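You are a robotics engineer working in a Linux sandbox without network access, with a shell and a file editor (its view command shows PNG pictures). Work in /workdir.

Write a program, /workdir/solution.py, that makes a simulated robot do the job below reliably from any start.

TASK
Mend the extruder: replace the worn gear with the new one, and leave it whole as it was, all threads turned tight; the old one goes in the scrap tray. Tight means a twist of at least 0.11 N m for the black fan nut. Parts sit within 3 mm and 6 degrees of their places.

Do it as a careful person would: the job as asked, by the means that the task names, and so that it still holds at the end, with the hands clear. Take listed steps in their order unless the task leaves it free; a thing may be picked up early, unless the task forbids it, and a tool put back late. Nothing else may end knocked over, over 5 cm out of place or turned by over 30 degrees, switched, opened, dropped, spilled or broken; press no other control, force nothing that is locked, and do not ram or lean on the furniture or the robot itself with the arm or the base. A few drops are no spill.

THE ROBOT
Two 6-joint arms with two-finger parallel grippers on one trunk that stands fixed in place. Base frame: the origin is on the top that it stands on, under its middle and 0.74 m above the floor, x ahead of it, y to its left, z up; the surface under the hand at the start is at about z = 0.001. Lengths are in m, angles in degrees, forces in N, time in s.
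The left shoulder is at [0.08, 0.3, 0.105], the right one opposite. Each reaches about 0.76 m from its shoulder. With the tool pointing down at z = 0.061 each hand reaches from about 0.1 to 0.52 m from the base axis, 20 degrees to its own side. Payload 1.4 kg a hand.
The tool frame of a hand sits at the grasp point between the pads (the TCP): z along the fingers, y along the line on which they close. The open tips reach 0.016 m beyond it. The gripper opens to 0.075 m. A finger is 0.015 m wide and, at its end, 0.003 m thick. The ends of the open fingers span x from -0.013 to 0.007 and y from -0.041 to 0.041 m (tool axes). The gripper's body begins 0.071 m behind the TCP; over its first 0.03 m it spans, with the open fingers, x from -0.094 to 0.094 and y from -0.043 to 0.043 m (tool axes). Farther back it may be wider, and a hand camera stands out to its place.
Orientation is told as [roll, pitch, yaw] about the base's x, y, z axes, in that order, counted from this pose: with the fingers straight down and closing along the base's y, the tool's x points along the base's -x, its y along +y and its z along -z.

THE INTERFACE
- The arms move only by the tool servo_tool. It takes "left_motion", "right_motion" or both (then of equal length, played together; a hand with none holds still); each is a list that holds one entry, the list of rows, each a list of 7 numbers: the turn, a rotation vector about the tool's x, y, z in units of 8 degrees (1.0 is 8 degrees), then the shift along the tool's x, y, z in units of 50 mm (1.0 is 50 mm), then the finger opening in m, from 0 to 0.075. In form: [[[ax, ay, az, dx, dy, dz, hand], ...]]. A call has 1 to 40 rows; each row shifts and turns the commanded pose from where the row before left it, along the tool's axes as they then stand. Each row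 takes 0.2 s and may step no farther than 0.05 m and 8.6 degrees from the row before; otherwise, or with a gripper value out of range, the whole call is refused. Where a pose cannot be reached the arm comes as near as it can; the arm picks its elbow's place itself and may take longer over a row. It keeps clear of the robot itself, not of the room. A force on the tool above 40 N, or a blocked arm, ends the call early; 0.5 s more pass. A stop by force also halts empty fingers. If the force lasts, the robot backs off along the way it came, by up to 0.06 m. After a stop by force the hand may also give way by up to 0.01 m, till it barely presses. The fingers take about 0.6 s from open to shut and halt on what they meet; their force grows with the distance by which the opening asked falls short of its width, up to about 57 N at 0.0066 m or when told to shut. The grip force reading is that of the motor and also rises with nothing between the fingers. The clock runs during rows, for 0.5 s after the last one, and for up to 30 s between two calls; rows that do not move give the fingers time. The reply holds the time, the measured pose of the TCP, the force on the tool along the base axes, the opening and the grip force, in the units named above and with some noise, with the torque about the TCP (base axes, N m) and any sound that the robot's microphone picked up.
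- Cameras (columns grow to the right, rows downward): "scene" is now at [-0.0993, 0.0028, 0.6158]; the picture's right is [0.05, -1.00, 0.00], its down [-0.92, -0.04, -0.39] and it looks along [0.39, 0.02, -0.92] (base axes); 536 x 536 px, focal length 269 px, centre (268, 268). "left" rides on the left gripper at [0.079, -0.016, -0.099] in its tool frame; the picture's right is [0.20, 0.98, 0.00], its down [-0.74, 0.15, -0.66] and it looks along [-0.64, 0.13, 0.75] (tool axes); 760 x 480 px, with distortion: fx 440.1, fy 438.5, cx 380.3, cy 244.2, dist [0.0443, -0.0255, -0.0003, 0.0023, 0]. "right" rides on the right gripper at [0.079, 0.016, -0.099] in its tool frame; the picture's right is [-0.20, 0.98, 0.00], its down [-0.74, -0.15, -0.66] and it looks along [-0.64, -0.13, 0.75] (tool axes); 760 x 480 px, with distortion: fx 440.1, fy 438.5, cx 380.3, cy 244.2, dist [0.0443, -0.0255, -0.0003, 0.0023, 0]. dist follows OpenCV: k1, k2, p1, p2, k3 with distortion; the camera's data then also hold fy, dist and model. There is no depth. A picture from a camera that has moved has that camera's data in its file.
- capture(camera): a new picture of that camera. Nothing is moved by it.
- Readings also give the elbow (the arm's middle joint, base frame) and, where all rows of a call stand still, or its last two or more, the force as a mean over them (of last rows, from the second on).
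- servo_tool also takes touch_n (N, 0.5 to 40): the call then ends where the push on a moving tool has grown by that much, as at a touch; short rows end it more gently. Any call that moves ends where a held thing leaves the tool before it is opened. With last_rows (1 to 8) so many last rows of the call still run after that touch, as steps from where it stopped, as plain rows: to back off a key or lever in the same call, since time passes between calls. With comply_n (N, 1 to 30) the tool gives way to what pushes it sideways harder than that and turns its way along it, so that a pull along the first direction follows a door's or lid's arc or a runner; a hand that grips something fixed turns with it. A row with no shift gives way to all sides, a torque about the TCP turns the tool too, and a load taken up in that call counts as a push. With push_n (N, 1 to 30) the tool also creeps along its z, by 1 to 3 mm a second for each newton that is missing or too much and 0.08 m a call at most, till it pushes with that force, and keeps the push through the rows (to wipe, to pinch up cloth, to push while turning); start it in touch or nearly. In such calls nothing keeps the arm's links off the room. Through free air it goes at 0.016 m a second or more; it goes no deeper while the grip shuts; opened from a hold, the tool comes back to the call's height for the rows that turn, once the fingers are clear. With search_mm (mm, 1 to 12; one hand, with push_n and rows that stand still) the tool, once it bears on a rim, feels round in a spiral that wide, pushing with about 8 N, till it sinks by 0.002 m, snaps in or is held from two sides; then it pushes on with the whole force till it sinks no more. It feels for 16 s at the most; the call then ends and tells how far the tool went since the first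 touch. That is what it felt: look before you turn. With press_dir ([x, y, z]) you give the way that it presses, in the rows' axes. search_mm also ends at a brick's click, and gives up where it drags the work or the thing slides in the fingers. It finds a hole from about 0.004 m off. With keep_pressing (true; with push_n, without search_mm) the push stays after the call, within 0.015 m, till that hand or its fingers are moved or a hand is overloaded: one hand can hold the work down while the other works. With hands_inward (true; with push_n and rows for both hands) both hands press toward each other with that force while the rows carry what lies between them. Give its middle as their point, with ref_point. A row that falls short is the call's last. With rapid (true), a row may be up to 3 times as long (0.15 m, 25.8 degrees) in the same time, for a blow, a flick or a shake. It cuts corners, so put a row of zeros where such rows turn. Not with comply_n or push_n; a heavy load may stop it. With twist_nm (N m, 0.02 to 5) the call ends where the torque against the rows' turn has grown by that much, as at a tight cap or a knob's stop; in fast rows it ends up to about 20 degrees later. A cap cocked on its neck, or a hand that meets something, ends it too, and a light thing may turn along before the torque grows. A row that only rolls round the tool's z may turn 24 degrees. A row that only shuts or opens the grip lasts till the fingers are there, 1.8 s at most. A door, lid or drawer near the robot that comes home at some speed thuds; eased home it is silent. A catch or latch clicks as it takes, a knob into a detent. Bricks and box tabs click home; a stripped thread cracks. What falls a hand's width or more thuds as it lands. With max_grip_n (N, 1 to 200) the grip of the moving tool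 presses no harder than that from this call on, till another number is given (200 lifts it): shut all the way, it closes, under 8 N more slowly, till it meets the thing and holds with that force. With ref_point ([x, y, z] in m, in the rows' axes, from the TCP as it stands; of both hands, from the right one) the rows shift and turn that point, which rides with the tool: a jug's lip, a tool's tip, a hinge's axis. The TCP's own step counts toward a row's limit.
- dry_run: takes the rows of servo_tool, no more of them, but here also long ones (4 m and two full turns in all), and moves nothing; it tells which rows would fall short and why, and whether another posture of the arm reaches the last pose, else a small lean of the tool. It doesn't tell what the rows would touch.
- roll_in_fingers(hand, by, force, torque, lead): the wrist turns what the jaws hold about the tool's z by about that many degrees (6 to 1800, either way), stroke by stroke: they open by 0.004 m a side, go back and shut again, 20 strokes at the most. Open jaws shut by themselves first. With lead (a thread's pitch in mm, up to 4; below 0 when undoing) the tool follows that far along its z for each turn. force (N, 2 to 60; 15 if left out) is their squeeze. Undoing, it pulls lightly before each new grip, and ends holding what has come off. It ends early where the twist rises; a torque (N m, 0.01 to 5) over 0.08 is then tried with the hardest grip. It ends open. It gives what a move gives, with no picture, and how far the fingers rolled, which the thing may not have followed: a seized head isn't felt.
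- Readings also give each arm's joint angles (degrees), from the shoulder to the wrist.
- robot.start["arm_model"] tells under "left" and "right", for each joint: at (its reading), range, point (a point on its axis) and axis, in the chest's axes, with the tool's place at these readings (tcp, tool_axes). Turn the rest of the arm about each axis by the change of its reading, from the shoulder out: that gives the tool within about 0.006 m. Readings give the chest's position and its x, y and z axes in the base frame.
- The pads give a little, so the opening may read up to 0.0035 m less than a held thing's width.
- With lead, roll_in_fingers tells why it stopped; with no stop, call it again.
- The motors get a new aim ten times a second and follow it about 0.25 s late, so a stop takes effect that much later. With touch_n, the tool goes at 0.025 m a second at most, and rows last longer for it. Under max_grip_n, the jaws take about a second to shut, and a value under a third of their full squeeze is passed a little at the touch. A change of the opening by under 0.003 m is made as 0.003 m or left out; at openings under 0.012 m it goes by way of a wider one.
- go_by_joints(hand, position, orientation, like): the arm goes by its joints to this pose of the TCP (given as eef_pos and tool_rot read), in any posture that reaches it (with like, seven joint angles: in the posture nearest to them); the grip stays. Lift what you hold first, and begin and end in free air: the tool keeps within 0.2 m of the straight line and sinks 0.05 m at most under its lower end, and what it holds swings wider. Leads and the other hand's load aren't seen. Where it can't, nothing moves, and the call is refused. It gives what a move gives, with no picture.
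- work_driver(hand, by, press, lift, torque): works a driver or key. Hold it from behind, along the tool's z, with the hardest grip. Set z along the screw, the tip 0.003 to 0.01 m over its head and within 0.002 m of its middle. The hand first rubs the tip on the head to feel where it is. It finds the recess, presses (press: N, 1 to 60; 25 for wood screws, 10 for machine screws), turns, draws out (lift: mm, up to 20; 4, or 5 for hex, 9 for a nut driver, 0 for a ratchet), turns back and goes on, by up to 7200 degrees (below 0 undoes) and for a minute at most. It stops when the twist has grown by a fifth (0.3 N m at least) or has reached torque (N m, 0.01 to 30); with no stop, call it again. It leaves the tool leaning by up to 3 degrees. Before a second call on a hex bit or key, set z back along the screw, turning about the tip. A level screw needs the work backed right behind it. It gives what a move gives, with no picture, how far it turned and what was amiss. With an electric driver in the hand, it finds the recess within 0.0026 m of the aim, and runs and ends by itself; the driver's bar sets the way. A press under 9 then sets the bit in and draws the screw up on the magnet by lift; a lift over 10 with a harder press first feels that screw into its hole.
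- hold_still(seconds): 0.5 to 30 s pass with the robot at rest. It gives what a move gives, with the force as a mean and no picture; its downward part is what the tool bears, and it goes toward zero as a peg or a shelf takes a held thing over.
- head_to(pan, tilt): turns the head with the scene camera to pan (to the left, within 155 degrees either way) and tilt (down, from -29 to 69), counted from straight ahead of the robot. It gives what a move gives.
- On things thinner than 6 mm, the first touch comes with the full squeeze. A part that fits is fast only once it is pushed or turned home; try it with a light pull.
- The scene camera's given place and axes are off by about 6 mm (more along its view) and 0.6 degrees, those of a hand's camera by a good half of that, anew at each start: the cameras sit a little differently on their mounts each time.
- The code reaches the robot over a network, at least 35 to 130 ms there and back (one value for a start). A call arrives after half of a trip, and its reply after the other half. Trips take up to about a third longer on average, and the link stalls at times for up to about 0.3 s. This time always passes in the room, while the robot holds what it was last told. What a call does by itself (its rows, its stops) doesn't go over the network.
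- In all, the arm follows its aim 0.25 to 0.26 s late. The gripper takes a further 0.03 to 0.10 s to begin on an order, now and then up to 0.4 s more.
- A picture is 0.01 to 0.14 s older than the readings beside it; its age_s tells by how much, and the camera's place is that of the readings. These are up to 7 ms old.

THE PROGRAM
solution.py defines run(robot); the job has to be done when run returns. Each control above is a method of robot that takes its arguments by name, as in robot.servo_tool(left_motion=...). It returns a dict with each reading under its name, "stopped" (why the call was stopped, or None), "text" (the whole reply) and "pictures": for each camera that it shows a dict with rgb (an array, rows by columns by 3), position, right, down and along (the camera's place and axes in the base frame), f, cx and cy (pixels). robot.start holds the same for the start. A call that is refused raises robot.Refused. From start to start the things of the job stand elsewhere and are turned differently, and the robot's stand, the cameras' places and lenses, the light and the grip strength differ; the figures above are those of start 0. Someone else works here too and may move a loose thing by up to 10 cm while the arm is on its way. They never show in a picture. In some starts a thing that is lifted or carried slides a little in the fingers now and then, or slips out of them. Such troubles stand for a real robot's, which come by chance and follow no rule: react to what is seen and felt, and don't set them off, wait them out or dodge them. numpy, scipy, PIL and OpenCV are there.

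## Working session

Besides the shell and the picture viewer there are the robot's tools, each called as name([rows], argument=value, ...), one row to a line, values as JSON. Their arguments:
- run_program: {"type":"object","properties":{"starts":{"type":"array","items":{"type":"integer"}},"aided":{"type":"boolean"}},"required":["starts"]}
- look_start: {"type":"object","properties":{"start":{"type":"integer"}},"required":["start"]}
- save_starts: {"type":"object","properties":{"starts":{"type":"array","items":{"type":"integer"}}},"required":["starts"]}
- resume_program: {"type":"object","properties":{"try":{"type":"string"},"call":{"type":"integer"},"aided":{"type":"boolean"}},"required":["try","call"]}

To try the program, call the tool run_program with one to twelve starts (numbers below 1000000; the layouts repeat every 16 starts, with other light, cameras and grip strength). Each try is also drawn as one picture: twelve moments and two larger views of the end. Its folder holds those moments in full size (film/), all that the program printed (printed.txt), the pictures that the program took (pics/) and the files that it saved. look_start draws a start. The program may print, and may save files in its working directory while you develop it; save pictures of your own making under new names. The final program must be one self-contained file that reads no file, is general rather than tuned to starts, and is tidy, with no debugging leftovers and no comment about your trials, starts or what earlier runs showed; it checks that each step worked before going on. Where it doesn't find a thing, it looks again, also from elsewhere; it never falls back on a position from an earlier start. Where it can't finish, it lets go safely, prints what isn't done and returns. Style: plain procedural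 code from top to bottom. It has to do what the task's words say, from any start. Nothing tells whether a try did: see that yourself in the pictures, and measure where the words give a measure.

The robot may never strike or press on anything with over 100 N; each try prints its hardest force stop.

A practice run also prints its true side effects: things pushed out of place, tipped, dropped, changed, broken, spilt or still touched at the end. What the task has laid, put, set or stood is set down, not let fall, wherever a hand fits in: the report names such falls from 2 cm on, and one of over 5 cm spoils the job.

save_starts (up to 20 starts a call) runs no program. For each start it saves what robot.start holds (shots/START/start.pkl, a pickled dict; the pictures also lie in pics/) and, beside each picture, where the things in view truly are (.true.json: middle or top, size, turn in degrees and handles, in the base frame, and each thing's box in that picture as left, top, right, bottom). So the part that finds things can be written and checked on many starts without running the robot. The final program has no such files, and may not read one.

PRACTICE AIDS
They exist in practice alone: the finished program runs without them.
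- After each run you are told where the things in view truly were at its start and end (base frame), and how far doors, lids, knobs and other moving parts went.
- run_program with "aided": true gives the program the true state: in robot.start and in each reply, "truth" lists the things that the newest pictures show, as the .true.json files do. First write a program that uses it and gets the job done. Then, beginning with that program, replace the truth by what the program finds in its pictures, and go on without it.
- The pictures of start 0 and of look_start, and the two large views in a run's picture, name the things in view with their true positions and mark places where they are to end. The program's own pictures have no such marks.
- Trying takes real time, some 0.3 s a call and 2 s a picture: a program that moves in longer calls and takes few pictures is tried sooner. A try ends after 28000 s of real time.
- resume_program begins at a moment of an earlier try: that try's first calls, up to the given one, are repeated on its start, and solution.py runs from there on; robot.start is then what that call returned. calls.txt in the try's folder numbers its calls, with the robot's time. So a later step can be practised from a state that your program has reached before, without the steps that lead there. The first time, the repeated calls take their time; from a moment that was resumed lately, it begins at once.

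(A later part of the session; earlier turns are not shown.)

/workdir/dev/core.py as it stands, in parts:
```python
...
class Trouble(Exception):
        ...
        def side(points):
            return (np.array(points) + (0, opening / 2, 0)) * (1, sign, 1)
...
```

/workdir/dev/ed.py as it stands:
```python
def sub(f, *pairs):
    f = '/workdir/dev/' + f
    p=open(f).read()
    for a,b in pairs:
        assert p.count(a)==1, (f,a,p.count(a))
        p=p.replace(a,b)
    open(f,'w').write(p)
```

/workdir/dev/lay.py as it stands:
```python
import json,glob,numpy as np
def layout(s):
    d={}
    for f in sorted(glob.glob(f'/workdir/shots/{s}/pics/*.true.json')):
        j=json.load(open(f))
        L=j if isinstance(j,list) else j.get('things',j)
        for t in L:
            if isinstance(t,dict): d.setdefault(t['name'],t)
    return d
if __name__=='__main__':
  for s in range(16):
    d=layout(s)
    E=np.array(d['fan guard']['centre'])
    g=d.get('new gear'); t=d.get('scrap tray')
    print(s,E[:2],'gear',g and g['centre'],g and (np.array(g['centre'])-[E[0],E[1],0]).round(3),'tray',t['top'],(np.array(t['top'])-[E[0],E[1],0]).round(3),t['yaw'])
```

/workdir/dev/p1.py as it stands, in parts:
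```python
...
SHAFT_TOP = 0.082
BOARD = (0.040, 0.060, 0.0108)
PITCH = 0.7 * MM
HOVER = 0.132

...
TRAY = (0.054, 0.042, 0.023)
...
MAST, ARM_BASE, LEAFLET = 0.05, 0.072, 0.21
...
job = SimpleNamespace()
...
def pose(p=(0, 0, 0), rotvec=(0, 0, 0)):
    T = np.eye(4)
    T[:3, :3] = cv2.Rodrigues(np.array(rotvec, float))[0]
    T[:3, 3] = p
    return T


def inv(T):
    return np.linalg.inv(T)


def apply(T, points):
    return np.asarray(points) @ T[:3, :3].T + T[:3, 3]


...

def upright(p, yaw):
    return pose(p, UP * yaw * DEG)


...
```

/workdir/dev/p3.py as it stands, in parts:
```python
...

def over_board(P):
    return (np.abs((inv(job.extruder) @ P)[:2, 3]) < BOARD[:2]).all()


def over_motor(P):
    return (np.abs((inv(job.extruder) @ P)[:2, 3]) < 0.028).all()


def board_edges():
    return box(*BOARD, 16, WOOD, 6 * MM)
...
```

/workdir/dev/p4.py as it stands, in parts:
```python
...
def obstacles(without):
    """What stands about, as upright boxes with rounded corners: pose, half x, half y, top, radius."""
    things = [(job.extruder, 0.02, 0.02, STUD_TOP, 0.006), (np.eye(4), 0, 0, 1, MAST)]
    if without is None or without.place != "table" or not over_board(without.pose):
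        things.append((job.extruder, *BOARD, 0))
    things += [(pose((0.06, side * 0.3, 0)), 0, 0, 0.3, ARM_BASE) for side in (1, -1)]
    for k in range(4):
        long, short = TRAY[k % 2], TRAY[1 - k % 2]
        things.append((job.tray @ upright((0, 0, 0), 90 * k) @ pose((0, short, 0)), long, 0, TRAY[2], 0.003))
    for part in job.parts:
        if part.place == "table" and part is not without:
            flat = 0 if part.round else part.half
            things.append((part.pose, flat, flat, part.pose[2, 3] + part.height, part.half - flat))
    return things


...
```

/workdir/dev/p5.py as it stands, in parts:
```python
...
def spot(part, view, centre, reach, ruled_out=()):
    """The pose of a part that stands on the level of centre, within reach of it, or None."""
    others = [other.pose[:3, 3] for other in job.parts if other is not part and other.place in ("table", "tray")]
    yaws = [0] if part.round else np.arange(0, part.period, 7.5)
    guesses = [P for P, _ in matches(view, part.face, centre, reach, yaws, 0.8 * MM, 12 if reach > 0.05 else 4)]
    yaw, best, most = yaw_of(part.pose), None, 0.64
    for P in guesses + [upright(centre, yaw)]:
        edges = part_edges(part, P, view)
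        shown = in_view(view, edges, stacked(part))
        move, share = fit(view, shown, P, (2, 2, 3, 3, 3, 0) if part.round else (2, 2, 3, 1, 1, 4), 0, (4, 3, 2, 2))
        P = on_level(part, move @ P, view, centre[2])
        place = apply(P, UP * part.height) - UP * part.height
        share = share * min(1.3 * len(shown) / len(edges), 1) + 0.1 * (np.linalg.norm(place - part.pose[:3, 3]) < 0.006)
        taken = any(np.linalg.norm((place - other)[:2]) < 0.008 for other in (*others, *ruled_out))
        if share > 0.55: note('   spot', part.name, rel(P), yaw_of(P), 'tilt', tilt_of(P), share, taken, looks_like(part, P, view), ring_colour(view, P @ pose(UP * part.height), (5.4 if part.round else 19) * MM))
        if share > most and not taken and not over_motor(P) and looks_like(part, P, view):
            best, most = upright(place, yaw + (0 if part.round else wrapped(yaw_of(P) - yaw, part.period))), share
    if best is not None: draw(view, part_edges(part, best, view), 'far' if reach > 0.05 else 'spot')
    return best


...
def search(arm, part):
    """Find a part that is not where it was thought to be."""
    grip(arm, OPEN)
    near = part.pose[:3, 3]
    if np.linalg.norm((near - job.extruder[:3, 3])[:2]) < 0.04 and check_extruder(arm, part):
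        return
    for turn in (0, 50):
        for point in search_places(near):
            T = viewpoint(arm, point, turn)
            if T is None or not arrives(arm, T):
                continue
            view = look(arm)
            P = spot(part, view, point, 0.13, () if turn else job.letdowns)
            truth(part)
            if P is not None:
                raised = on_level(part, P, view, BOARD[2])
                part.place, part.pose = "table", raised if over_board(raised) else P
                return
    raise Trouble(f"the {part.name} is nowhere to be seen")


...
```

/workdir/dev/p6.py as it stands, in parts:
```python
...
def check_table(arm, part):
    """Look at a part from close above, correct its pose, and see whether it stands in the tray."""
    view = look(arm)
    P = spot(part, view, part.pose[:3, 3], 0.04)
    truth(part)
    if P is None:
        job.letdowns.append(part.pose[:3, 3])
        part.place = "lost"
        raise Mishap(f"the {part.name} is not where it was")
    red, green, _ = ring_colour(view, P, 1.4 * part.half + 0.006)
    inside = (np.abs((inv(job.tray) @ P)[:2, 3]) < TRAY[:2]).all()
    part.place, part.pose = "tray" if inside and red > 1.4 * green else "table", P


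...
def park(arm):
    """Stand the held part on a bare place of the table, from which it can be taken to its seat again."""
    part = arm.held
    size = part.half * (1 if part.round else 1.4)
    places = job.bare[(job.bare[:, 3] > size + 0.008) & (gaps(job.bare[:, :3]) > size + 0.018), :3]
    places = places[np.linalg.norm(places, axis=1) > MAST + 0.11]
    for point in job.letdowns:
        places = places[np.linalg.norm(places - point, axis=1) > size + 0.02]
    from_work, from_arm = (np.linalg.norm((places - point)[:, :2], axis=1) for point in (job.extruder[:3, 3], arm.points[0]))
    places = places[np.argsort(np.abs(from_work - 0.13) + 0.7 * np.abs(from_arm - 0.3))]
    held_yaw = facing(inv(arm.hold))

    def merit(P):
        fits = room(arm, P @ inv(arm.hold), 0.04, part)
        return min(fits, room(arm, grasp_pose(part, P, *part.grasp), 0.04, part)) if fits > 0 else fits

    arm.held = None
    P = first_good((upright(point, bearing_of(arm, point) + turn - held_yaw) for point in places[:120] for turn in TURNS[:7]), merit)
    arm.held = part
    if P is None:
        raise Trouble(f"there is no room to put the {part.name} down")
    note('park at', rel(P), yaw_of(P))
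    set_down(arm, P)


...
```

```bash
cd /workdir/dev; python3 fake.py "[0]" v 2>&1 | grep -v "^   " | cut -c1-220 | tail -60 | head -40
```

```text
[2 8] board [0.25 0.01 0.  ] -0.164 0.891 [181.71 161.16  72.53]
[8 31] errors [0. 0. 0. 0. 0. 0. 0. 0. 0.] [0. 0. 0. 0. 0. 0.] 0.0
[8 31] grasp new gear (-55, 0)
[8 31] grasp worn gear (-55, 0)
[8 31] grasp bearing (-50, 0)
[8 31] grasp cover (0, 6)
[8 31] grasp heat sink (0, 6)
[8 31] grasp fan (0, 6)
[8 31] grasp fan guard (0, 6)
[8 31] grasp far nut (np.float64(4.653943435597725), 6)
[8 31] grasp near nut (np.float64(4.653943435597725), 6)
[17 57] DONE new gear table
[28 82] park at [ 20. 130.   1.] 10.069
[33 91] DONE near nut table
[44 121] park at [-90.   0.   1.] -99.238
[49 134] DONE far nut table
[55 147] park at [-40. 120.   1.] -21.283
[60 156] DONE fan guard table
[66 168] park at [ 60. 170.   1.] -23.731
[71 178] DONE fan table
[77 191] park at [ -70. -110.    1.] -72.318
[82 202] DONE heat sink table
[88 217] park at [  10. -130.    1.] -13.552
[93 226] DONE cover table
[101 241] park at [80. 80.  1.] 13.687
[110 255] level 2.6 believed 1.0
[113 259] park at [80. 80.  1.] 13.687
[122 270] level 2.6 believed 1.0
[125 274] park at [80. 80.  1.] 13.687
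[134 285] level 2.6 believed 1.0
[137 289] park at [80. 80.  1.] 13.687
[146 300] level 2.6 believed 1.0
[149 304] park at [80. 80.  1.] 13.687
[158 315] level 2.6 believed 1.0
[161 319] park at [80. 80.  1.] 13.687
[170 330] level 2.6 believed 1.0
[173 334] park at [80. 80.  1.] 13.687
[182 345] level 2.6 believed 1.0
[185 349] park at [80. 80.  1.] 13.687
[194 360] level 2.6 believed 1.0
```

```bash
cd /workdir/dev; cat > _e.py <<'EOF'
from ed import sub
sub('p6.py', ('''    inside = (np.abs((inv(job.tray) @ P)[:2, 3]) < TRAY[:2]).all()
    part.place, part.pose = "tray" if inside and red > 1.4 * green else "table", P
''', '''    part.place, part.pose = "tray" if over(job.tray, TRAY, P[:3, 3]) and red > 1.4 * green else "table", P
'''),
('''    places = places[np.linalg.norm(places, axis=1) > MAST + 0.11]
''', '''    places = places[(np.linalg.norm(places, axis=1) > MAST + 0.11) & ~over(job.tray, TRAY, places)]
'''))
sub('p3.py', ('''def over_board(P):
    return (np.abs((inv(job.extruder) @ P)[:2, 3]) < BOARD[:2]).all()


def over_motor(P):
    return (np.abs((inv(job.extruder) @ P)[:2, 3]) < 0.028).all()


''', ''))
sub('p1.py', ('''def upright(p, yaw):''', '''def over(P, size, points):
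    """Which points lie over a rectangle at pose P, whose half sides begin size."""
    return (np.abs(apply(inv(P), points)[..., :2]) < size[:2]).all(-1)


def upright(p, yaw):'''),
('''BOARD = (0.040, 0.060, 0.0108)
''', '''BOARD = (0.040, 0.060, 0.0108)
MOTOR = (0.028, 0.028)
'''))
sub('p4.py', ('over_board(without.pose)', 'over(job.extruder, BOARD, without.pose[:3, 3])'))
sub('p5.py', ('over_board(raised)', 'over(job.extruder, BOARD, raised[:3, 3])'), ('over_motor(P)', 'over(job.extruder, MOTOR, place)'))
EOF
python3 _e.py; python3 fake.py "[0,13]" 2>&1 | cut -c1-200; python3 mk.py dev e11
```

```text
The extruder is mended.
0
   left
   sim 511s cpu 13s calls 242 pics 92 slack 2.6
   [(-55, 0), (-55, 0), (-50, 0), (0, 6), (0, 6), (0, 6), (0, 6), (5, 6), (5, 6), ('tray', 0)]
   [(20, 130), (-90, 0), (-40, 120), (60, 170), (-70, -110), (10, -130), (-90, 40)]
The extruder is mended.
13
   left
   sim 472s cpu 11s calls 235 pics 86 slack 3.2
   [(-55, 0), (-55, 0), (-50, 0), (0, 6), (0, 6), (0, 6), (0, 6), (17, 6), (17, 6), ('tray', 0)]
   [(40, 120), (-140, -50), (-20, 130), (90, 90), (50, 180), (-70, -100), (-140, -10)]
1657 lines
```

run_program(starts=[32,33,34,36,38,39,41,45,46,47,51,56], aided=true)

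```text
start 32: the program ran to its end; ended at 1439 s after 793 calls; force stops 0; side effects: none; picture: runs/013_start32/film.png
truly, at the start (base frame, m): new gear middle [0.196, -0.163, 0.009], turned 155.0 degrees; extruder cover middle [0.255, 0.017, 0.082], turned -90.0 degrees; cooling fan middle [0.255, 0.018, 0.102], turned -90.0 degrees; fan guard middle [0.255, 0.018, 0.11], turned -90.0 degrees; black fan nut middle [0.271, 0.001, 0.119], turned -90.0 degrees; black fan nut middle [0.239, 0.034, 0.119], turned -90.0 degrees; scrap tray top [0.345, 0.084, 0.006], turned -65.0 degrees; stepper driver middle [0.38, -0.287, 0.014], turned -90.0 degrees; stepper driver middle [0.38, -0.342, 0.014], turned -90.0 degrees; stepper driver middle [0.32, -0.287, 0.014], turned -90.0 degrees; stepper driver middle [0.32, -0.342, 0.014], turned -90.0 degrees; plug-in relay middle [0.255, -0.288, 0.017], turned -90.0 degrees; plug-in relay middle [0.255, -0.343, 0.017], turned -90.0 degrees; scrap tray middle [0.345, 0.084, 0.013], turned -65.0 degrees; leaflet middle [0.569, -0.502, 0.133], turned -90.0 degrees; leaflet middle [0.566, -0.017, 0.133], turned -90.0 degrees
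truly, at the end (base frame, m): extruder cover middle [0.255, 0.018, 0.082], turned -90.0 degrees; cooling fan middle [0.255, 0.018, 0.102], turned -90.0 degrees; fan guard middle [0.255, 0.017, 0.11], turned -90.0 degrees; black fan nut middle [0.271, 0.001, 0.119], turned -141.0 degrees; worn gear middle [0.351, 0.081, 0.013], turned -67.0 degrees; scrap tray top [0.345, 0.084, 0.006], turned -65.0 degrees; folded teal t-shirt middle [0.165, 0.559, 0.031], turned -89.0 degrees; folded teal t-shirt middle [0.168, 0.563, 0.01], turned -91.0 degrees; terminal block middle [0.285, -0.677, 0.018], turned -90.0 degrees; menu knob middle [0.17, -0.592, 0.01], turned -90.0 degrees; display module middle [0.17, -0.517, 0.01], turned -90.0 degrees; yellow fuse middle [0.23, -0.678, 0.017], turned -90.0 degrees; terminal block middle [0.337, -0.677, 0.018], turned -90.0 degrees; red fuse middle [0.185, -0.678, 0.017], turned -90.0 degrees; terminal block middle [0.389, -0.677, 0.018], turned -90.0 degrees; processor module middle [0.17, -0.427, 0.009], turned -90.0 degrees
the near nut is not where it was; trying again
the near nut is not where it was; trying again
Stopped: the fingers cannot get at the near nut. Not done: near nut to seat

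start 33: the program ran to its end; ended at 1466 s after 805 calls; force stops 0; side effects: none; picture: runs/013_start33/film.png
truly, at the start (base frame, m): new gear middle [0.177, 0.092, 0.008], turned 1.0 degrees; extruder cover middle [0.305, 0.067, 0.082], turned -90.0 degrees; heat sink middle [0.305, 0.068, 0.091], turned -90.0 degrees; cooling fan middle [0.305, 0.068, 0.102], turned -90.0 degrees; fan guard middle [0.305, 0.068, 0.11], turned -90.0 degrees; black fan nut middle [0.321, 0.051, 0.119], turned -90.0 degrees; black fan nut middle [0.289, 0.084, 0.119], turned -90.0 degrees; scrap tray top [0.206, -0.101, 0.006], turned -64.0 degrees; stepper driver middle [0.37, -0.292, 0.014], turned -90.0 degrees; stepper driver middle [0.43, -0.292, 0.014], turned -90.0 degrees; stepper driver middle [0.37, -0.237, 0.014], turned -90.0 degrees; stepper driver middle [0.43, -0.237, 0.014], turned -90.0 degrees; plug-in relay middle [0.305, -0.293, 0.017], turned -90.0 degrees; plug-in relay middle [0.305, -0.238, 0.017], turned -90.0 degrees; processor module middle [0.22, -0.377, 0.009], turned -90.0 degrees; leaflet middle [0.619, -0.452, 0.133], turned -90.0 degrees
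truly, at the end (base frame, m): extruder cover middle [0.306, 0.068, 0.082], turned -90.0 degrees; heat sink middle [0.306, 0.068, 0.091], turned -90.0 degrees; cooling fan middle [0.306, 0.068, 0.102], turned -90.0 degrees; fan guard middle [0.306, 0.068, 0.11], turned -90.0 degrees; black fan nut middle [0.321, 0.051, 0.119], turned -87.0 degrees; black fan nut middle [0.289, 0.083, 0.119], turned -109.0 degrees; worn gear middle [0.211, -0.106, 0.013], turned -100.0 degrees; scrap tray top [0.206, -0.101, 0.006], turned -64.0 degrees; folded teal t-shirt middle [0.215, 0.609, 0.031], turned -89.0 degrees; yellow fuse middle [0.28, -0.628, 0.017], turned -90.0 degrees; folded teal t-shirt middle [0.218, 0.613, 0.01], turned -91.0 degrees; red fuse middle [0.235, -0.628, 0.017], turned -90.0 degrees; terminal block middle [0.335, -0.627, 0.018], turned -90.0 degrees; display module middle [0.22, -0.467, 0.01], turned -90.0 degrees; terminal block middle [0.387, -0.627, 0.018], turned -90.0 degrees; terminal block middle [0.439, -0.627, 0.018], turned -90.0 degrees
The extruder is mended.

start 34: the program ran to its end; ended at 1481 s after 851 calls; force stops 0; side effects: none; picture: runs/013_start34/film.png
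truly, at the start (base frame, m): extruder cover middle [0.305, 0.067, 0.082], turned -90.0 degrees; heat sink middle [0.305, 0.068, 0.091], turned -90.0 degrees; cooling fan middle [0.305, 0.068, 0.102], turned -90.0 degrees; fan guard middle [0.305, 0.068, 0.11], turned -90.0 degrees; black fan nut middle [0.321, 0.051, 0.119], turned -90.0 degrees; black fan nut middle [0.289, 0.084, 0.119], turned -90.0 degrees; scrap tray top [0.27, -0.112, 0.006], turned 112.0 degrees; stepper driver middle [0.37, -0.292, 0.014], turned -90.0 degrees; stepper driver middle [0.43, -0.292, 0.014], turned -90.0 degrees; stepper driver middle [0.37, -0.237, 0.014], turned -90.0 degrees; stepper driver middle [0.43, -0.237, 0.014], turned -90.0 degrees; plug-in relay middle [0.305, -0.293, 0.017], turned -90.0 degrees; plug-in relay middle [0.305, -0.238, 0.017], turned -90.0 degrees; processor module middle [0.22, -0.377, 0.009], turned -90.0 degrees; scrap tray middle [0.27, -0.112, 0.013], turned 112.0 degrees; leaflet middle [0.619, -0.452, 0.133], turned -90.0 degrees
truly, at the end (base frame, m): extruder cover middle [0.305, 0.067, 0.082], turned -90.0 degrees; heat sink middle [0.305, 0.068, 0.091], turned -90.0 degrees; cooling fan middle [0.305, 0.068, 0.102], turned -90.0 degrees; fan guard middle [0.305, 0.067, 0.11], turned -90.0 degrees; black fan nut middle [0.321, 0.051, 0.119], turned -89.0 degrees; black fan nut middle [0.289, 0.084, 0.119], turned -127.0 degrees; worn gear middle [0.275, -0.117, 0.013], turned 6.0 degrees; scrap tray top [0.27, -0.112, 0.006], turned 112.0 degrees; folded teal t-shirt middle [0.215, 0.609, 0.031], turned -89.0 degrees; yellow fuse middle [0.28, -0.628, 0.017], turned -90.0 degrees; red fuse middle [0.235, -0.628, 0.017], turned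 -90.0 degrees; menu knob middle [0.22, -0.542, 0.01], turned -90.0 degrees; terminal block middle [0.335, -0.627, 0.018], turned -90.0 degrees; folded teal t-shirt middle [0.218, 0.613, 0.01], turned -91.0 degrees; display module middle [0.22, -0.467, 0.01], turned -90.0 degrees; terminal block middle [0.387, -0.627, 0.018], turned -90.0 degrees
The extruder is mended.

start 36: the program ran to its end; ended at 856 s after 415 calls; force stops 0; side effects: none; picture: runs/013_start36/film.png
truly, at the start (base frame, m): new gear middle [0.239, -0.055, 0.009], turned -92.0 degrees; extruder cover middle [0.305, -0.033, 0.082], turned -90.0 degrees; heat sink middle [0.305, -0.032, 0.091], turned -90.0 degrees; cooling fan middle [0.305, -0.032, 0.102], turned -90.0 degrees; fan guard middle [0.305, -0.032, 0.11], turned -90.0 degrees; black fan nut middle [0.321, -0.049, 0.119], turned -90.0 degrees; black fan nut middle [0.289, -0.016, 0.119], turned -90.0 degrees; scrap tray top [0.349, -0.234, 0.006], turned 90.0 degrees; stepper driver middle [0.37, -0.337, 0.014], turned -90.0 degrees; stepper driver middle [0.43, -0.337, 0.014], turned -90.0 degrees; scrap tray middle [0.349, -0.234, 0.013], turned 90.0 degrees; plug-in relay middle [0.305, -0.338, 0.017], turned -90.0 degrees; stepper driver middle [0.37, -0.392, 0.014], turned -90.0 degrees; stepper driver middle [0.43, -0.392, 0.014], turned -90.0 degrees; plug-in relay middle [0.305, -0.393, 0.017], turned -90.0 degrees; processor module middle [0.22, -0.477, 0.009], turned -90.0 degrees
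truly, at the end (base frame, m): new gear middle [0.237, -0.056, 0.009], turned -92.0 degrees; extruder cover middle [0.306, -0.032, 0.082], turned -90.0 degrees; heat sink middle [0.201, -0.09, 0.008], turned -163.0 degrees; cooling fan middle [0.238, 0.075, 0.007], turned -23.0 degrees; fan guard middle [0.396, -0.125, 0.005], turned -61.0 degrees; scrap tray top [0.349, -0.234, 0.006], turned 90.0 degrees; folded teal t-shirt middle [0.215, 0.509, 0.031], turned -89.0 degrees; folded teal t-shirt middle [0.218, 0.513, 0.01], turned -91.0 degrees; menu knob middle [0.22, -0.642, 0.01], turned -90.0 degrees; processor module middle [0.22, -0.477, 0.009], turned -90.0 degrees; yellow fuse middle [0.28, -0.728, 0.017], turned -90.0 degrees; plug-in relay middle [0.305, -0.393, 0.017], turned -90.0 degrees; terminal block middle [0.335, -0.727, 0.018], turned -90.0 degrees; red fuse middle [0.235, -0.728, 0.017], turned -90.0 degrees; stepper driver middle [0.37, -0.392, 0.014], turned -90.0 degrees; terminal block middle [0.387, -0.727, 0.018], turned -90.0 degrees
the heat sink slipped out of the fingers; trying again
Stopped: the heat sink is nowhere to be seen. Not done: heat sink to table, cover to table, bearing to table, worn gear to tray, new gear to seat, bearing to seat, cover to seat, heat sink to seat, fan to seat, fan guard to seat, far nut to seat, near nut to seat

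start 38: the program ran to its end; ended at 1480 s after 815 calls; force stops 0; side effects: none; picture: runs/013_start38/film.png
truly, at the start (base frame, m): new gear middle [0.231, 0.109, 0.009], turned 110.0 degrees; extruder cover middle [0.305, 0.117, 0.082], turned -90.0 degrees; heat sink middle [0.305, 0.118, 0.091], turned -90.0 degrees; cooling fan middle [0.305, 0.118, 0.102], turned -90.0 degrees; fan guard middle [0.305, 0.118, 0.11], turned -90.0 degrees; black fan nut middle [0.321, 0.101, 0.119], turned -90.0 degrees; black fan nut middle [0.289, 0.134, 0.119], turned -90.0 degrees; scrap tray top [0.222, -0.064, 0.006], turned 54.0 degrees; stepper driver middle [0.37, -0.242, 0.014], turned -90.0 degrees; stepper driver middle [0.43, -0.242, 0.014], turned -90.0 degrees; plug-in relay middle [0.305, -0.243, 0.017], turned -90.0 degrees; stepper driver middle [0.37, -0.187, 0.014], turned -90.0 degrees; stepper driver middle [0.43, -0.187, 0.014], turned -90.0 degrees; plug-in relay middle [0.305, -0.188, 0.017], turned -90.0 degrees; processor module middle [0.22, -0.327, 0.009], turned -90.0 degrees; leaflet middle [0.619, -0.402, 0.133], turned -90.0 degrees
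truly, at the end (base frame, m): extruder cover middle [0.305, 0.118, 0.082], turned -90.0 degrees; heat sink middle [0.305, 0.118, 0.091], turned -90.0 degrees; cooling fan middle [0.305, 0.118, 0.102], turned -90.0 degrees; fan guard middle [0.305, 0.117, 0.11], turned -90.0 degrees; black fan nut middle [0.321, 0.101, 0.119], turned -123.0 degrees; black fan nut middle [0.289, 0.134, 0.119], turned -109.0 degrees; worn gear middle [0.226, -0.069, 0.013], turned -100.0 degrees; scrap tray top [0.222, -0.064, 0.006], turned 54.0 degrees; yellow fuse middle [0.28, -0.578, 0.017], turned -90.0 degrees; red fuse middle [0.235, -0.578, 0.017], turned -90.0 degrees; terminal block middle [0.335, -0.577, 0.018], turned -90.0 degrees; folded teal t-shirt middle [0.215, 0.659, 0.031], turned -89.0 degrees; terminal block middle [0.387, -0.577, 0.018], turned -90.0 degrees; folded teal t-shirt middle [0.218, 0.663, 0.01], turned -91.0 degrees; display module middle [0.22, -0.417, 0.01], turned -90.0 degrees; terminal block middle [0.439, -0.577, 0.018], turned -90.0 degrees
The extruder is mended.

start 39: the program ran to its end; ended at 2054 s after 1004 calls; force stops 0; side effects: none; picture: runs/013_start39/film.png
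truly, at the start (base frame, m): new gear middle [0.142, 0.067, 0.007], turned -25.0 degrees; extruder cover middle [0.305, 0.167, 0.082], turned -90.0 degrees; heat sink middle [0.305, 0.168, 0.091], turned -90.0 degrees; cooling fan middle [0.305, 0.168, 0.102], turned -90.0 degrees; fan guard middle [0.305, 0.168, 0.11], turned -90.0 degrees; black fan nut middle [0.321, 0.151, 0.119], turned -90.0 degrees; black fan nut middle [0.289, 0.184, 0.119], turned -90.0 degrees; scrap tray top [0.211, -0.078, 0.006], turned 84.0 degrees; stepper driver middle [0.37, -0.192, 0.014], turned -90.0 degrees; stepper driver middle [0.43, -0.192, 0.014], turned -90.0 degrees; plug-in relay middle [0.305, -0.193, 0.017], turned -90.0 degrees; stepper driver middle [0.37, -0.137, 0.014], turned -90.0 degrees; stepper driver middle [0.43, -0.137, 0.014], turned -90.0 degrees; plug-in relay middle [0.305, -0.138, 0.017], turned -90.0 degrees; processor module middle [0.22, -0.277, 0.009], turned -90.0 degrees; leaflet middle [0.619, -0.352, 0.133], turned -90.0 degrees
truly, at the end (base frame, m): new gear middle [0.142, 0.067, 0.007], turned -25.0 degrees; shaft bearing middle [0.244, 0.091, 0.006], turned -63.0 degrees; extruder cover middle [0.417, 0.274, 0.006], turned -95.0 degrees; heat sink middle [0.36, 0.345, 0.008], turned -82.0 degrees; cooling fan middle [0.302, 0.039, 0.007], turned -112.0 degrees; fan guard middle [0.298, 0.297, 0.005], turned -91.0 degrees; black fan nut middle [0.244, 0.05, 0.008], turned -62.0 degrees; black fan nut middle [0.359, 0.286, 0.008], turned -14.0 degrees; worn gear middle [0.194, 0.053, 0.01], turned -112.0 degrees; scrap tray top [0.211, -0.078, 0.006], turned 84.0 degrees; yellow fuse middle [0.28, -0.528, 0.017], turned -90.0 degrees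; terminal block middle [0.335, -0.527, 0.018], turned -90.0 degrees; terminal block middle [0.387, -0.527, 0.018], turned -90.0 degrees; menu knob middle [0.22, -0.442, 0.01], turned -90.0 degrees; folded teal t-shirt middle [0.215, 0.709, 0.031], turned -89.0 degrees; terminal block middle [0.439, -0.527, 0.018], turned -90.0 degrees
something is in the way of the bearing; trying again
the worn gear is not on the extruder; trying again
the worn gear slipped out of the fingers; trying again
the worn gear is not where it was; trying again
the worn gear is not where it was; trying again
the worn gear is not where it was; trying again
the worn gear is not where it was; trying again
the worn gear is not where it was; trying again
the worn gear is not where it was; trying again
the worn gear is not where it was; trying again
the worn gear is not where it was; trying again
the worn gear is not where it was; trying again
the worn gear is not where it was; trying again
Stopped: the worn gear could not be brought to the tray. Not done: worn gear to tray, new gear to seat, bearing to seat, cover to seat, heat sink to seat, fan to seat, fan guard to seat, far nut to seat, near nut to seat

start 41: the program ran to its end; ended at 1406 s after 778 calls; force stops 0; side effects: none; picture: runs/013_start41/film.png
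truly, at the start (base frame, m): new gear middle [0.192, -0.142, 0.009], turned 132.0 degrees; extruder cover middle [0.305, -0.033, 0.082], turned -90.0 degrees; heat sink middle [0.305, -0.032, 0.091], turned -90.0 degrees; cooling fan middle [0.305, -0.032, 0.102], turned -90.0 degrees; fan guard middle [0.305, -0.032, 0.11], turned -90.0 degrees; black fan nut middle [0.321, -0.049, 0.119], turned -90.0 degrees; black fan nut middle [0.289, -0.016, 0.119], turned -90.0 degrees; scrap tray top [0.293, -0.233, 0.006], turned 121.0 degrees; stepper driver middle [0.37, -0.337, 0.014], turned -90.0 degrees; stepper driver middle [0.43, -0.337, 0.014], turned -90.0 degrees; plug-in relay middle [0.305, -0.338, 0.017], turned -90.0 degrees; stepper driver middle [0.37, -0.392, 0.014], turned -90.0 degrees; stepper driver middle [0.43, -0.392, 0.014], turned -90.0 degrees; plug-in relay middle [0.305, -0.393, 0.017], turned -90.0 degrees; scrap tray middle [0.293, -0.233, 0.013], turned 121.0 degrees; processor module middle [0.22, -0.477, 0.009], turned -90.0 degrees
truly, at the end (base frame, m): extruder cover middle [0.306, -0.033, 0.082], turned -90.0 degrees; cooling fan middle [0.305, -0.032, 0.102], turned -90.0 degrees; fan guard middle [0.305, -0.032, 0.11], turned -90.0 degrees; black fan nut middle [0.321, -0.049, 0.119], turned -137.0 degrees; black fan nut middle [0.289, -0.016, 0.119], turned -87.0 degrees; worn gear middle [0.291, -0.229, 0.013], turned -16.0 degrees; scrap tray top [0.293, -0.233, 0.006], turned 122.0 degrees; folded teal t-shirt middle [0.215, 0.509, 0.031], turned -89.0 degrees; folded teal t-shirt middle [0.218, 0.513, 0.01], turned -91.0 degrees; menu knob middle [0.22, -0.642, 0.01], turned -90.0 degrees; processor module middle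 [0.22, -0.477, 0.009], turned -90.0 degrees; yellow fuse middle [0.28, -0.728, 0.017], turned -90.0 degrees; terminal block middle [0.335, -0.727, 0.018], turned -90.0 degrees; red fuse middle [0.235, -0.728, 0.017], turned -90.0 degrees; plug-in relay middle [0.305, -0.393, 0.017], turned -90.0 degrees; terminal block middle [0.387, -0.727, 0.018], turned -90.0 degrees
the bearing is not where it was; trying again
The extruder is mended.

start 45: the program ran to its end; ended at 1483 s after 831 calls; force stops 0; side effects: none; picture: runs/013_start45/film.png
truly, at the start (base frame, m): new gear middle [0.261, -0.084, 0.009], turned 114.0 degrees; cooling fan middle [0.305, 0.068, 0.102], turned -90.0 degrees; fan guard middle [0.305, 0.068, 0.11], turned -90.0 degrees; black fan nut middle [0.289, 0.084, 0.119], turned -90.0 degrees; scrap tray top [0.396, 0.02, 0.006], turned 81.0 degrees; stepper driver middle [0.37, -0.292, 0.014], turned -90.0 degrees; stepper driver middle [0.43, -0.292, 0.014], turned -90.0 degrees; stepper driver middle [0.37, -0.237, 0.014], turned -90.0 degrees; stepper driver middle [0.43, -0.237, 0.014], turned -90.0 degrees; plug-in relay middle [0.305, -0.293, 0.017], turned -90.0 degrees; plug-in relay middle [0.305, -0.238, 0.017], turned -90.0 degrees; processor module middle [0.22, -0.377, 0.009], turned -90.0 degrees; leaflet middle [0.619, -0.452, 0.133], turned -90.0 degrees; leaflet middle [0.602, 0.082, 0.133], turned -95.0 degrees; scrap tray middle [0.396, 0.02, 0.013], turned 81.0 degrees; menu knob middle [0.22, -0.542, 0.01], turned -90.0 degrees
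truly, at the end (base frame, m): extruder cover middle [0.304, 0.068, 0.082], turned -90.0 degrees; heat sink middle [0.305, 0.067, 0.091], turned -90.0 degrees; cooling fan middle [0.305, 0.068, 0.102], turned -90.0 degrees; fan guard middle [0.306, 0.067, 0.11], turned -90.0 degrees; black fan nut middle [0.321, 0.051, 0.119], turned -120.0 degrees; black fan nut middle [0.289, 0.084, 0.119], turned -161.0 degrees; scrap tray top [0.396, 0.02, 0.006], turned 81.0 degrees; folded teal t-shirt middle [0.215, 0.609, 0.031], turned -89.0 degrees; yellow fuse middle [0.28, -0.628, 0.017], turned -90.0 degrees; terminal block middle [0.335, -0.627, 0.018], turned -90.0 degrees; red fuse middle [0.235, -0.628, 0.017], turned -90.0 degrees; folded teal t-shirt middle [0.218, 0.613, 0.01], turned -91.0 degrees; display module middle [0.22, -0.467, 0.01], turned -90.0 degrees; terminal block middle [0.387, -0.627, 0.018], turned -90.0 degrees; terminal block middle [0.439, -0.627, 0.018], turned -90.0 degrees; processor module middle [0.22, -0.377, 0.009], turned -90.0 degrees
The extruder is mended.

start 46: the program ran to its end; ended at 1680 s after 909 calls; force stops 0; side effects: none; picture: runs/013_start46/film.png
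truly, at the start (base frame, m): new gear middle [0.451, 0.111, 0.009], turned 78.0 degrees; extruder cover middle [0.305, 0.067, 0.082], turned -90.0 degrees; cooling fan middle [0.305, 0.068, 0.102], turned -90.0 degrees; fan guard middle [0.305, 0.068, 0.11], turned -90.0 degrees; black fan nut middle [0.289, 0.084, 0.119], turned -90.0 degrees; scrap tray top [0.291, -0.081, 0.006], turned 135.0 degrees; stepper driver middle [0.37, -0.292, 0.014], turned -90.0 degrees; stepper driver middle [0.43, -0.292, 0.014], turned -90.0 degrees; stepper driver middle [0.37, -0.237, 0.014], turned -90.0 degrees; stepper driver middle [0.43, -0.237, 0.014], turned -90.0 degrees; plug-in relay middle [0.305, -0.293, 0.017], turned -90.0 degrees; plug-in relay middle [0.305, -0.238, 0.017], turned -90.0 degrees; processor module middle [0.22, -0.377, 0.009], turned -90.0 degrees; leaflet middle [0.619, -0.452, 0.133], turned -90.0 degrees; scrap tray middle [0.291, -0.081, 0.013], turned 135.0 degrees; menu knob middle [0.22, -0.542, 0.01], turned -90.0 degrees
truly, at the end (base frame, m): extruder cover middle [0.305, 0.068, 0.082], turned -90.0 degrees; heat sink middle [0.305, 0.068, 0.091], turned -90.0 degrees; cooling fan middle [0.305, 0.068, 0.102], turned -90.0 degrees; fan guard middle [0.305, 0.068, 0.11], turned -90.0 degrees; black fan nut middle [0.321, 0.051, 0.119], turned -144.0 degrees; black fan nut middle [0.289, 0.084, 0.119], turned -114.0 degrees; worn gear middle [0.297, -0.084, 0.013], turned -47.0 degrees; scrap tray top [0.291, -0.081, 0.006], turned 135.0 degrees; folded teal t-shirt middle [0.215, 0.609, 0.031], turned -89.0 degrees; yellow fuse middle [0.28, -0.628, 0.017], turned -90.0 degrees; red fuse middle [0.235, -0.628, 0.017], turned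 -90.0 degrees; folded teal t-shirt middle [0.218, 0.613, 0.01], turned -91.0 degrees; terminal block middle [0.335, -0.627, 0.018], turned -90.0 degrees; display module middle [0.22, -0.467, 0.01], turned -90.0 degrees; terminal block middle [0.387, -0.627, 0.018], turned -90.0 degrees; terminal block middle [0.439, -0.627, 0.018], turned -90.0 degrees
something is in the way of the bearing; trying again
something is in the way of the bearing; trying again
something is in the way of the bearing; trying again
something is in the way of the bearing; trying again
something is in the way of the bearing; trying again
something is in the way of the bearing; trying again
something is in the way of the bearing; trying again
the worn gear is not on the extruder; trying again
The extruder is mended.

start 47: the program ran to its end; ended at 2100 s after 1183 calls; force stops 0; side effects: none; picture: runs/013_start47/film.png
truly, at the start (base frame, m): new gear middle [0.119, -0.039, 0.007], turned 115.0 degrees; extruder cover middle [0.305, 0.117, 0.082], turned -90.0 degrees; heat sink middle [0.305, 0.118, 0.091], turned -90.0 degrees; cooling fan middle [0.305, 0.118, 0.102], turned -90.0 degrees; fan guard middle [0.305, 0.118, 0.11], turned -90.0 degrees; black fan nut middle [0.321, 0.101, 0.119], turned -90.0 degrees; black fan nut middle [0.289, 0.134, 0.119], turned -90.0 degrees; scrap tray top [0.31, -0.048, 0.006], turned 70.0 degrees; stepper driver middle [0.37, -0.242, 0.014], turned -90.0 degrees; stepper driver middle [0.43, -0.242, 0.014], turned -90.0 degrees; plug-in relay middle [0.305, -0.243, 0.017], turned -90.0 degrees; stepper driver middle [0.37, -0.187, 0.014], turned -90.0 degrees; stepper driver middle [0.43, -0.187, 0.014],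 turned -90.0 degrees; plug-in relay middle [0.305, -0.188, 0.017], turned -90.0 degrees; processor module middle [0.22, -0.327, 0.009], turned -90.0 degrees; leaflet middle [0.619, -0.402, 0.133], turned -90.0 degrees
truly, at the end (base frame, m): extruder cover middle [0.305, 0.118, 0.082], turned -90.0 degrees; heat sink middle [0.305, 0.118, 0.092], turned -90.0 degrees; cooling fan middle [0.305, 0.118, 0.102], turned -90.0 degrees; fan guard middle [0.305, 0.118, 0.11], turned -90.0 degrees; black fan nut middle [0.376, 0.226, 0.008], turned -9.0 degrees; black fan nut middle [0.336, 0.256, 0.008], turned -81.0 degrees; scrap tray top [0.31, -0.048, 0.006], turned 70.0 degrees; yellow fuse middle [0.28, -0.578, 0.017], turned -90.0 degrees; red fuse middle [0.235, -0.578, 0.017], turned -90.0 degrees; terminal block middle [0.335, -0.577, 0.018], turned -90.0 degrees; folded teal t-shirt middle [0.215, 0.659, 0.031], turned -89.0 degrees; terminal block middle [0.387, -0.577, 0.018], turned -90.0 degrees; folded teal t-shirt middle [0.218, 0.663, 0.01], turned -91.0 degrees; display module middle [0.22, -0.417, 0.01], turned -90.0 degrees; terminal block middle [0.439, -0.577, 0.018], turned -90.0 degrees; processor module middle [0.22, -0.327, 0.009], turned -90.0 degrees
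the far nut is not where it was; trying again
the far nut is not where it was; trying again
the far nut is not where it was; trying again
the far nut is not where it was; trying again
the far nut is not where it was; trying again
the far nut is not where it was; trying again
the far nut is not where it was; trying again
the far nut is not where it was; trying again
the far nut is not where it was; trying again
the far nut is not where it was; trying again
the far nut is not where it was; trying again
the far nut is not where it was; trying again
Stopped: the far nut could not be brought to the seat. Not done: far nut to seat, near nut to seat

start 51: the program ran to its end; ended at 1493 s after 797 calls; force stops 0; side effects: none; picture: runs/013_start51/film.png
truly, at the start (base frame, m): new gear middle [0.174, -0.02, 0.007], turned -177.0 degrees; extruder cover middle [0.305, 0.017, 0.082], turned -90.0 degrees; heat sink middle [0.305, 0.018, 0.091], turned -90.0 degrees; cooling fan middle [0.305, 0.018, 0.102], turned -90.0 degrees; fan guard middle [0.305, 0.018, 0.11], turned -90.0 degrees; black fan nut middle [0.321, 0.001, 0.119], turned -90.0 degrees; black fan nut middle [0.289, 0.034, 0.119], turned -90.0 degrees; scrap tray top [0.282, -0.174, 0.006], turned 96.0 degrees; stepper driver middle [0.37, -0.287, 0.014], turned -90.0 degrees; stepper driver middle [0.43, -0.287, 0.014], turned -90.0 degrees; stepper driver middle [0.37, -0.342, 0.014], turned -90.0 degrees; stepper driver middle [0.43, -0.342, 0.014], turned -90.0 degrees; plug-in relay middle [0.305, -0.288, 0.017], turned -90.0 degrees; plug-in relay middle [0.305, -0.343, 0.017], turned -90.0 degrees; scrap tray middle [0.282, -0.174, 0.013], turned 96.0 degrees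; leaflet middle [0.619, -0.502, 0.133], turned -90.0 degrees
truly, at the end (base frame, m): extruder cover middle [0.305, 0.017, 0.082], turned -90.0 degrees; heat sink middle [0.305, 0.018, 0.091], turned -90.0 degrees; cooling fan middle [0.305, 0.017, 0.102], turned -90.0 degrees; fan guard middle [0.305, 0.017, 0.11], turned -90.0 degrees; black fan nut middle [0.321, 0.002, 0.119], turned -104.0 degrees; black fan nut middle [0.289, 0.034, 0.119], turned -113.0 degrees; worn gear middle [0.286, -0.159, 0.013], turned -97.0 degrees; scrap tray top [0.282, -0.174, 0.006], turned 96.0 degrees; folded teal t-shirt middle [0.215, 0.559, 0.031], turned -89.0 degrees; folded teal t-shirt middle [0.218, 0.563, 0.01], turned -91.0 degrees; display module middle [0.22, -0.517, 0.01], turned -90.0 degrees; yellow fuse middle [0.28, -0.678, 0.017], turned -90.0 degrees; red fuse middle [0.235, -0.678, 0.017], turned -90.0 degrees; terminal block middle [0.335, -0.677, 0.018], turned -90.0 degrees; processor module middle [0.22, -0.427, 0.009], turned -90.0 degrees; terminal block middle [0.387, -0.677, 0.018], turned -90.0 degrees
The extruder is mended.

start 56: the program ran to its end; ended at 1555 s after 828 calls; force stops 0; side effects: none; picture: runs/013_start56/film.png
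truly, at the start (base frame, m): new gear middle [0.17, 0.049, 0.009], turned -6.0 degrees; extruder cover middle [0.255, 0.067, 0.082], turned -90.0 degrees; heat sink middle [0.255, 0.068, 0.091], turned -90.0 degrees; cooling fan middle [0.255, 0.068, 0.102], turned -90.0 degrees; fan guard middle [0.255, 0.068, 0.11], turned -90.0 degrees; black fan nut middle [0.271, 0.051, 0.119], turned -90.0 degrees; black fan nut middle [0.239, 0.084, 0.119], turned -90.0 degrees; scrap tray top [0.236, -0.111, 0.006], turned 172.0 degrees; stepper driver middle [0.38, -0.292, 0.014], turned -90.0 degrees; stepper driver middle [0.38, -0.237, 0.014], turned -90.0 degrees; stepper driver middle [0.32, -0.292, 0.014], turned -90.0 degrees; stepper driver middle [0.32, -0.237, 0.014], turned -90.0 degrees; plug-in relay middle [0.255, -0.293, 0.017], turned -90.0 degrees; plug-in relay middle [0.255, -0.238, 0.017], turned -90.0 degrees; leaflet middle [0.569, -0.452, 0.133], turned -90.0 degrees; leaflet middle [0.551, 0.07, 0.133], turned -93.0 degrees
truly, at the end (base frame, m): extruder cover middle [0.255, 0.068, 0.082], turned -90.0 degrees; heat sink middle [0.254, 0.068, 0.091], turned -90.0 degrees; cooling fan middle [0.255, 0.068, 0.102], turned -90.0 degrees; fan guard middle [0.255, 0.068, 0.11], turned -90.0 degrees; black fan nut middle [0.271, 0.051, 0.119], turned -18.0 degrees; black fan nut middle [0.239, 0.084, 0.119], turned 95.0 degrees; worn gear middle [0.239, -0.118, 0.013], turned 0.0 degrees; scrap tray top [0.236, -0.111, 0.006], turned 172.0 degrees; terminal block middle [0.285, -0.627, 0.018], turned -90.0 degrees; yellow fuse middle [0.23, -0.628, 0.017], turned -90.0 degrees; terminal block middle [0.337, -0.627, 0.018], turned -90.0 degrees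; red fuse middle [0.185, -0.628, 0.017], turned -90.0 degrees; menu knob middle [0.17, -0.542, 0.01], turned -90.0 degrees; folded teal t-shirt middle [0.165, 0.609, 0.031], turned -89.0 degrees; terminal block middle [0.389, -0.627, 0.018], turned -90.0 degrees; folded teal t-shirt middle [0.168, 0.613, 0.01], turned -91.0 degrees
The extruder is mended.
```

```bash
cd /workdir
cd runs; grep -H -E "twists" 013*/log.txt | sed 's/013_start//; s/\/log.txt//' | cut -c1-200; grep -H GAUGE 013*/log.txt | sed 's/013_start//; s/\/log.txt//'; ls 013_start33 | grep -v fit_
```

```text
32:[670 1174] twists [0.   0.09 0.07 0.12 0.11 0.17 0.17 0.18 0.19 0.12 0.22 0.31] friction 0.01
33:[668 1198] twists [0.   0.06 0.03 0.04 0.11 0.13 0.19 0.16 0.23] friction 0.03
33:[799 1454] twists [0.   0.07 0.12 0.14 0.15 0.1  0.1  0.18 0.21] friction 0.02
34:[709 1219] twists [0.   0.05 0.06 0.08 0.05 0.12 0.15 0.17 0.23] friction 0.03
34:[845 1470] twists [0.   0.04 0.09 0.14 0.1  0.17 0.17 0.18 0.3 ] friction 0.02
38:[674 1204] twists [0.   0.04 0.04 0.05 0.11 0.12 0.17 0.16 0.16 0.08 0.2  0.24] friction 0.03
38:[809 1468] twists [0.   0.06 0.08 0.11 0.21 0.13 0.16 0.09 0.21 0.25] friction 0.01
41:[641 1138] twists [0.   0.02 0.03 0.05 0.16 0.14 0.16 0.18 0.24] friction 0.03
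41:[772 1394] twists [0.   0.02 0.05 0.04 0.11 0.12 0.17 0.18 0.2 ] friction 0.03
45:[686 1197] twists [0.   0.08 0.11 0.17 0.16 0.16 0.2  0.23] friction 0.02
45:[825 1472] twists [0.   0.04 0.07 0.1  0.15 0.14 0.15 0.1  0.2  0.21] friction 0.02
46:[775 1407] twists [0.   0.04 0.03 0.06 0.1  0.12 0.18 0.16 0.2  0.26] friction 0.02
46:[903 1669] twists [0.   0.09 0.06 0.14 0.13 0.11 0.1  0.1  0.21 0.24] friction 0.02
51:[659 1207] twists [0.   0.07 0.09 0.12 0.12 0.15 0.2  0.26] friction 0.02
51:[789 1479] twists [0.   0.05 0.08 0.05 0.09 0.11 0.14 0.15 0.23] friction 0.02
56:[682 1262] twists [0.   0.04 0.06 0.07 0.09 0.08 0.2  0.18] friction 0.02
56:[822 1543] twists [0.   0.04 0.   0.1  0.07 0.11 0.12 0.08 0.12 0.17 0.23] friction 0.02
32:[242 478] GAUGE before 0.744 seen 1.0 lean 0
33:[246 494] GAUGE before 0.723 seen 1.436 lean 0
34:[271 524] GAUGE before 0.646 seen 1.416 lean 6
36:[252 496] GAUGE before 1.372 seen 1.443 lean 12
38:[248 510] GAUGE before 1.291 seen 1.167 lean 0
39:[245 485] GAUGE before 0.396 seen 0.461 lean 0
41:[230 461] GAUGE before 0.511 seen 0.872 lean 6
45:[259 510] GAUGE before 0.91 seen 1.382 lean 6
46:[242 504] GAUGE before 0.447 seen 0.902 lean 0
47:[238 485] GAUGE before 0.882 seen 1.071 lean 0
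51:[245 506] GAUGE before 0.915 seen 1.335 lean 6
56:[253 522] GAUGE before 0.687 seen 1.136 lean 0
calls.txt
film
film.png
log.txt
pics
printed.txt
snaps.pkl
solution.py
state_132.pkl
state_20.pkl
state_238.pkl
state_266.pkl
state_286.pkl
state_306.pkl
state_328.pkl
state_348.pkl
state_372.pkl
state_402.pkl
state_449.pkl
state_473.pkl
state_495.pkl
state_519.pkl
state_542.pkl
state_671.pkl
state_802.pkl
```

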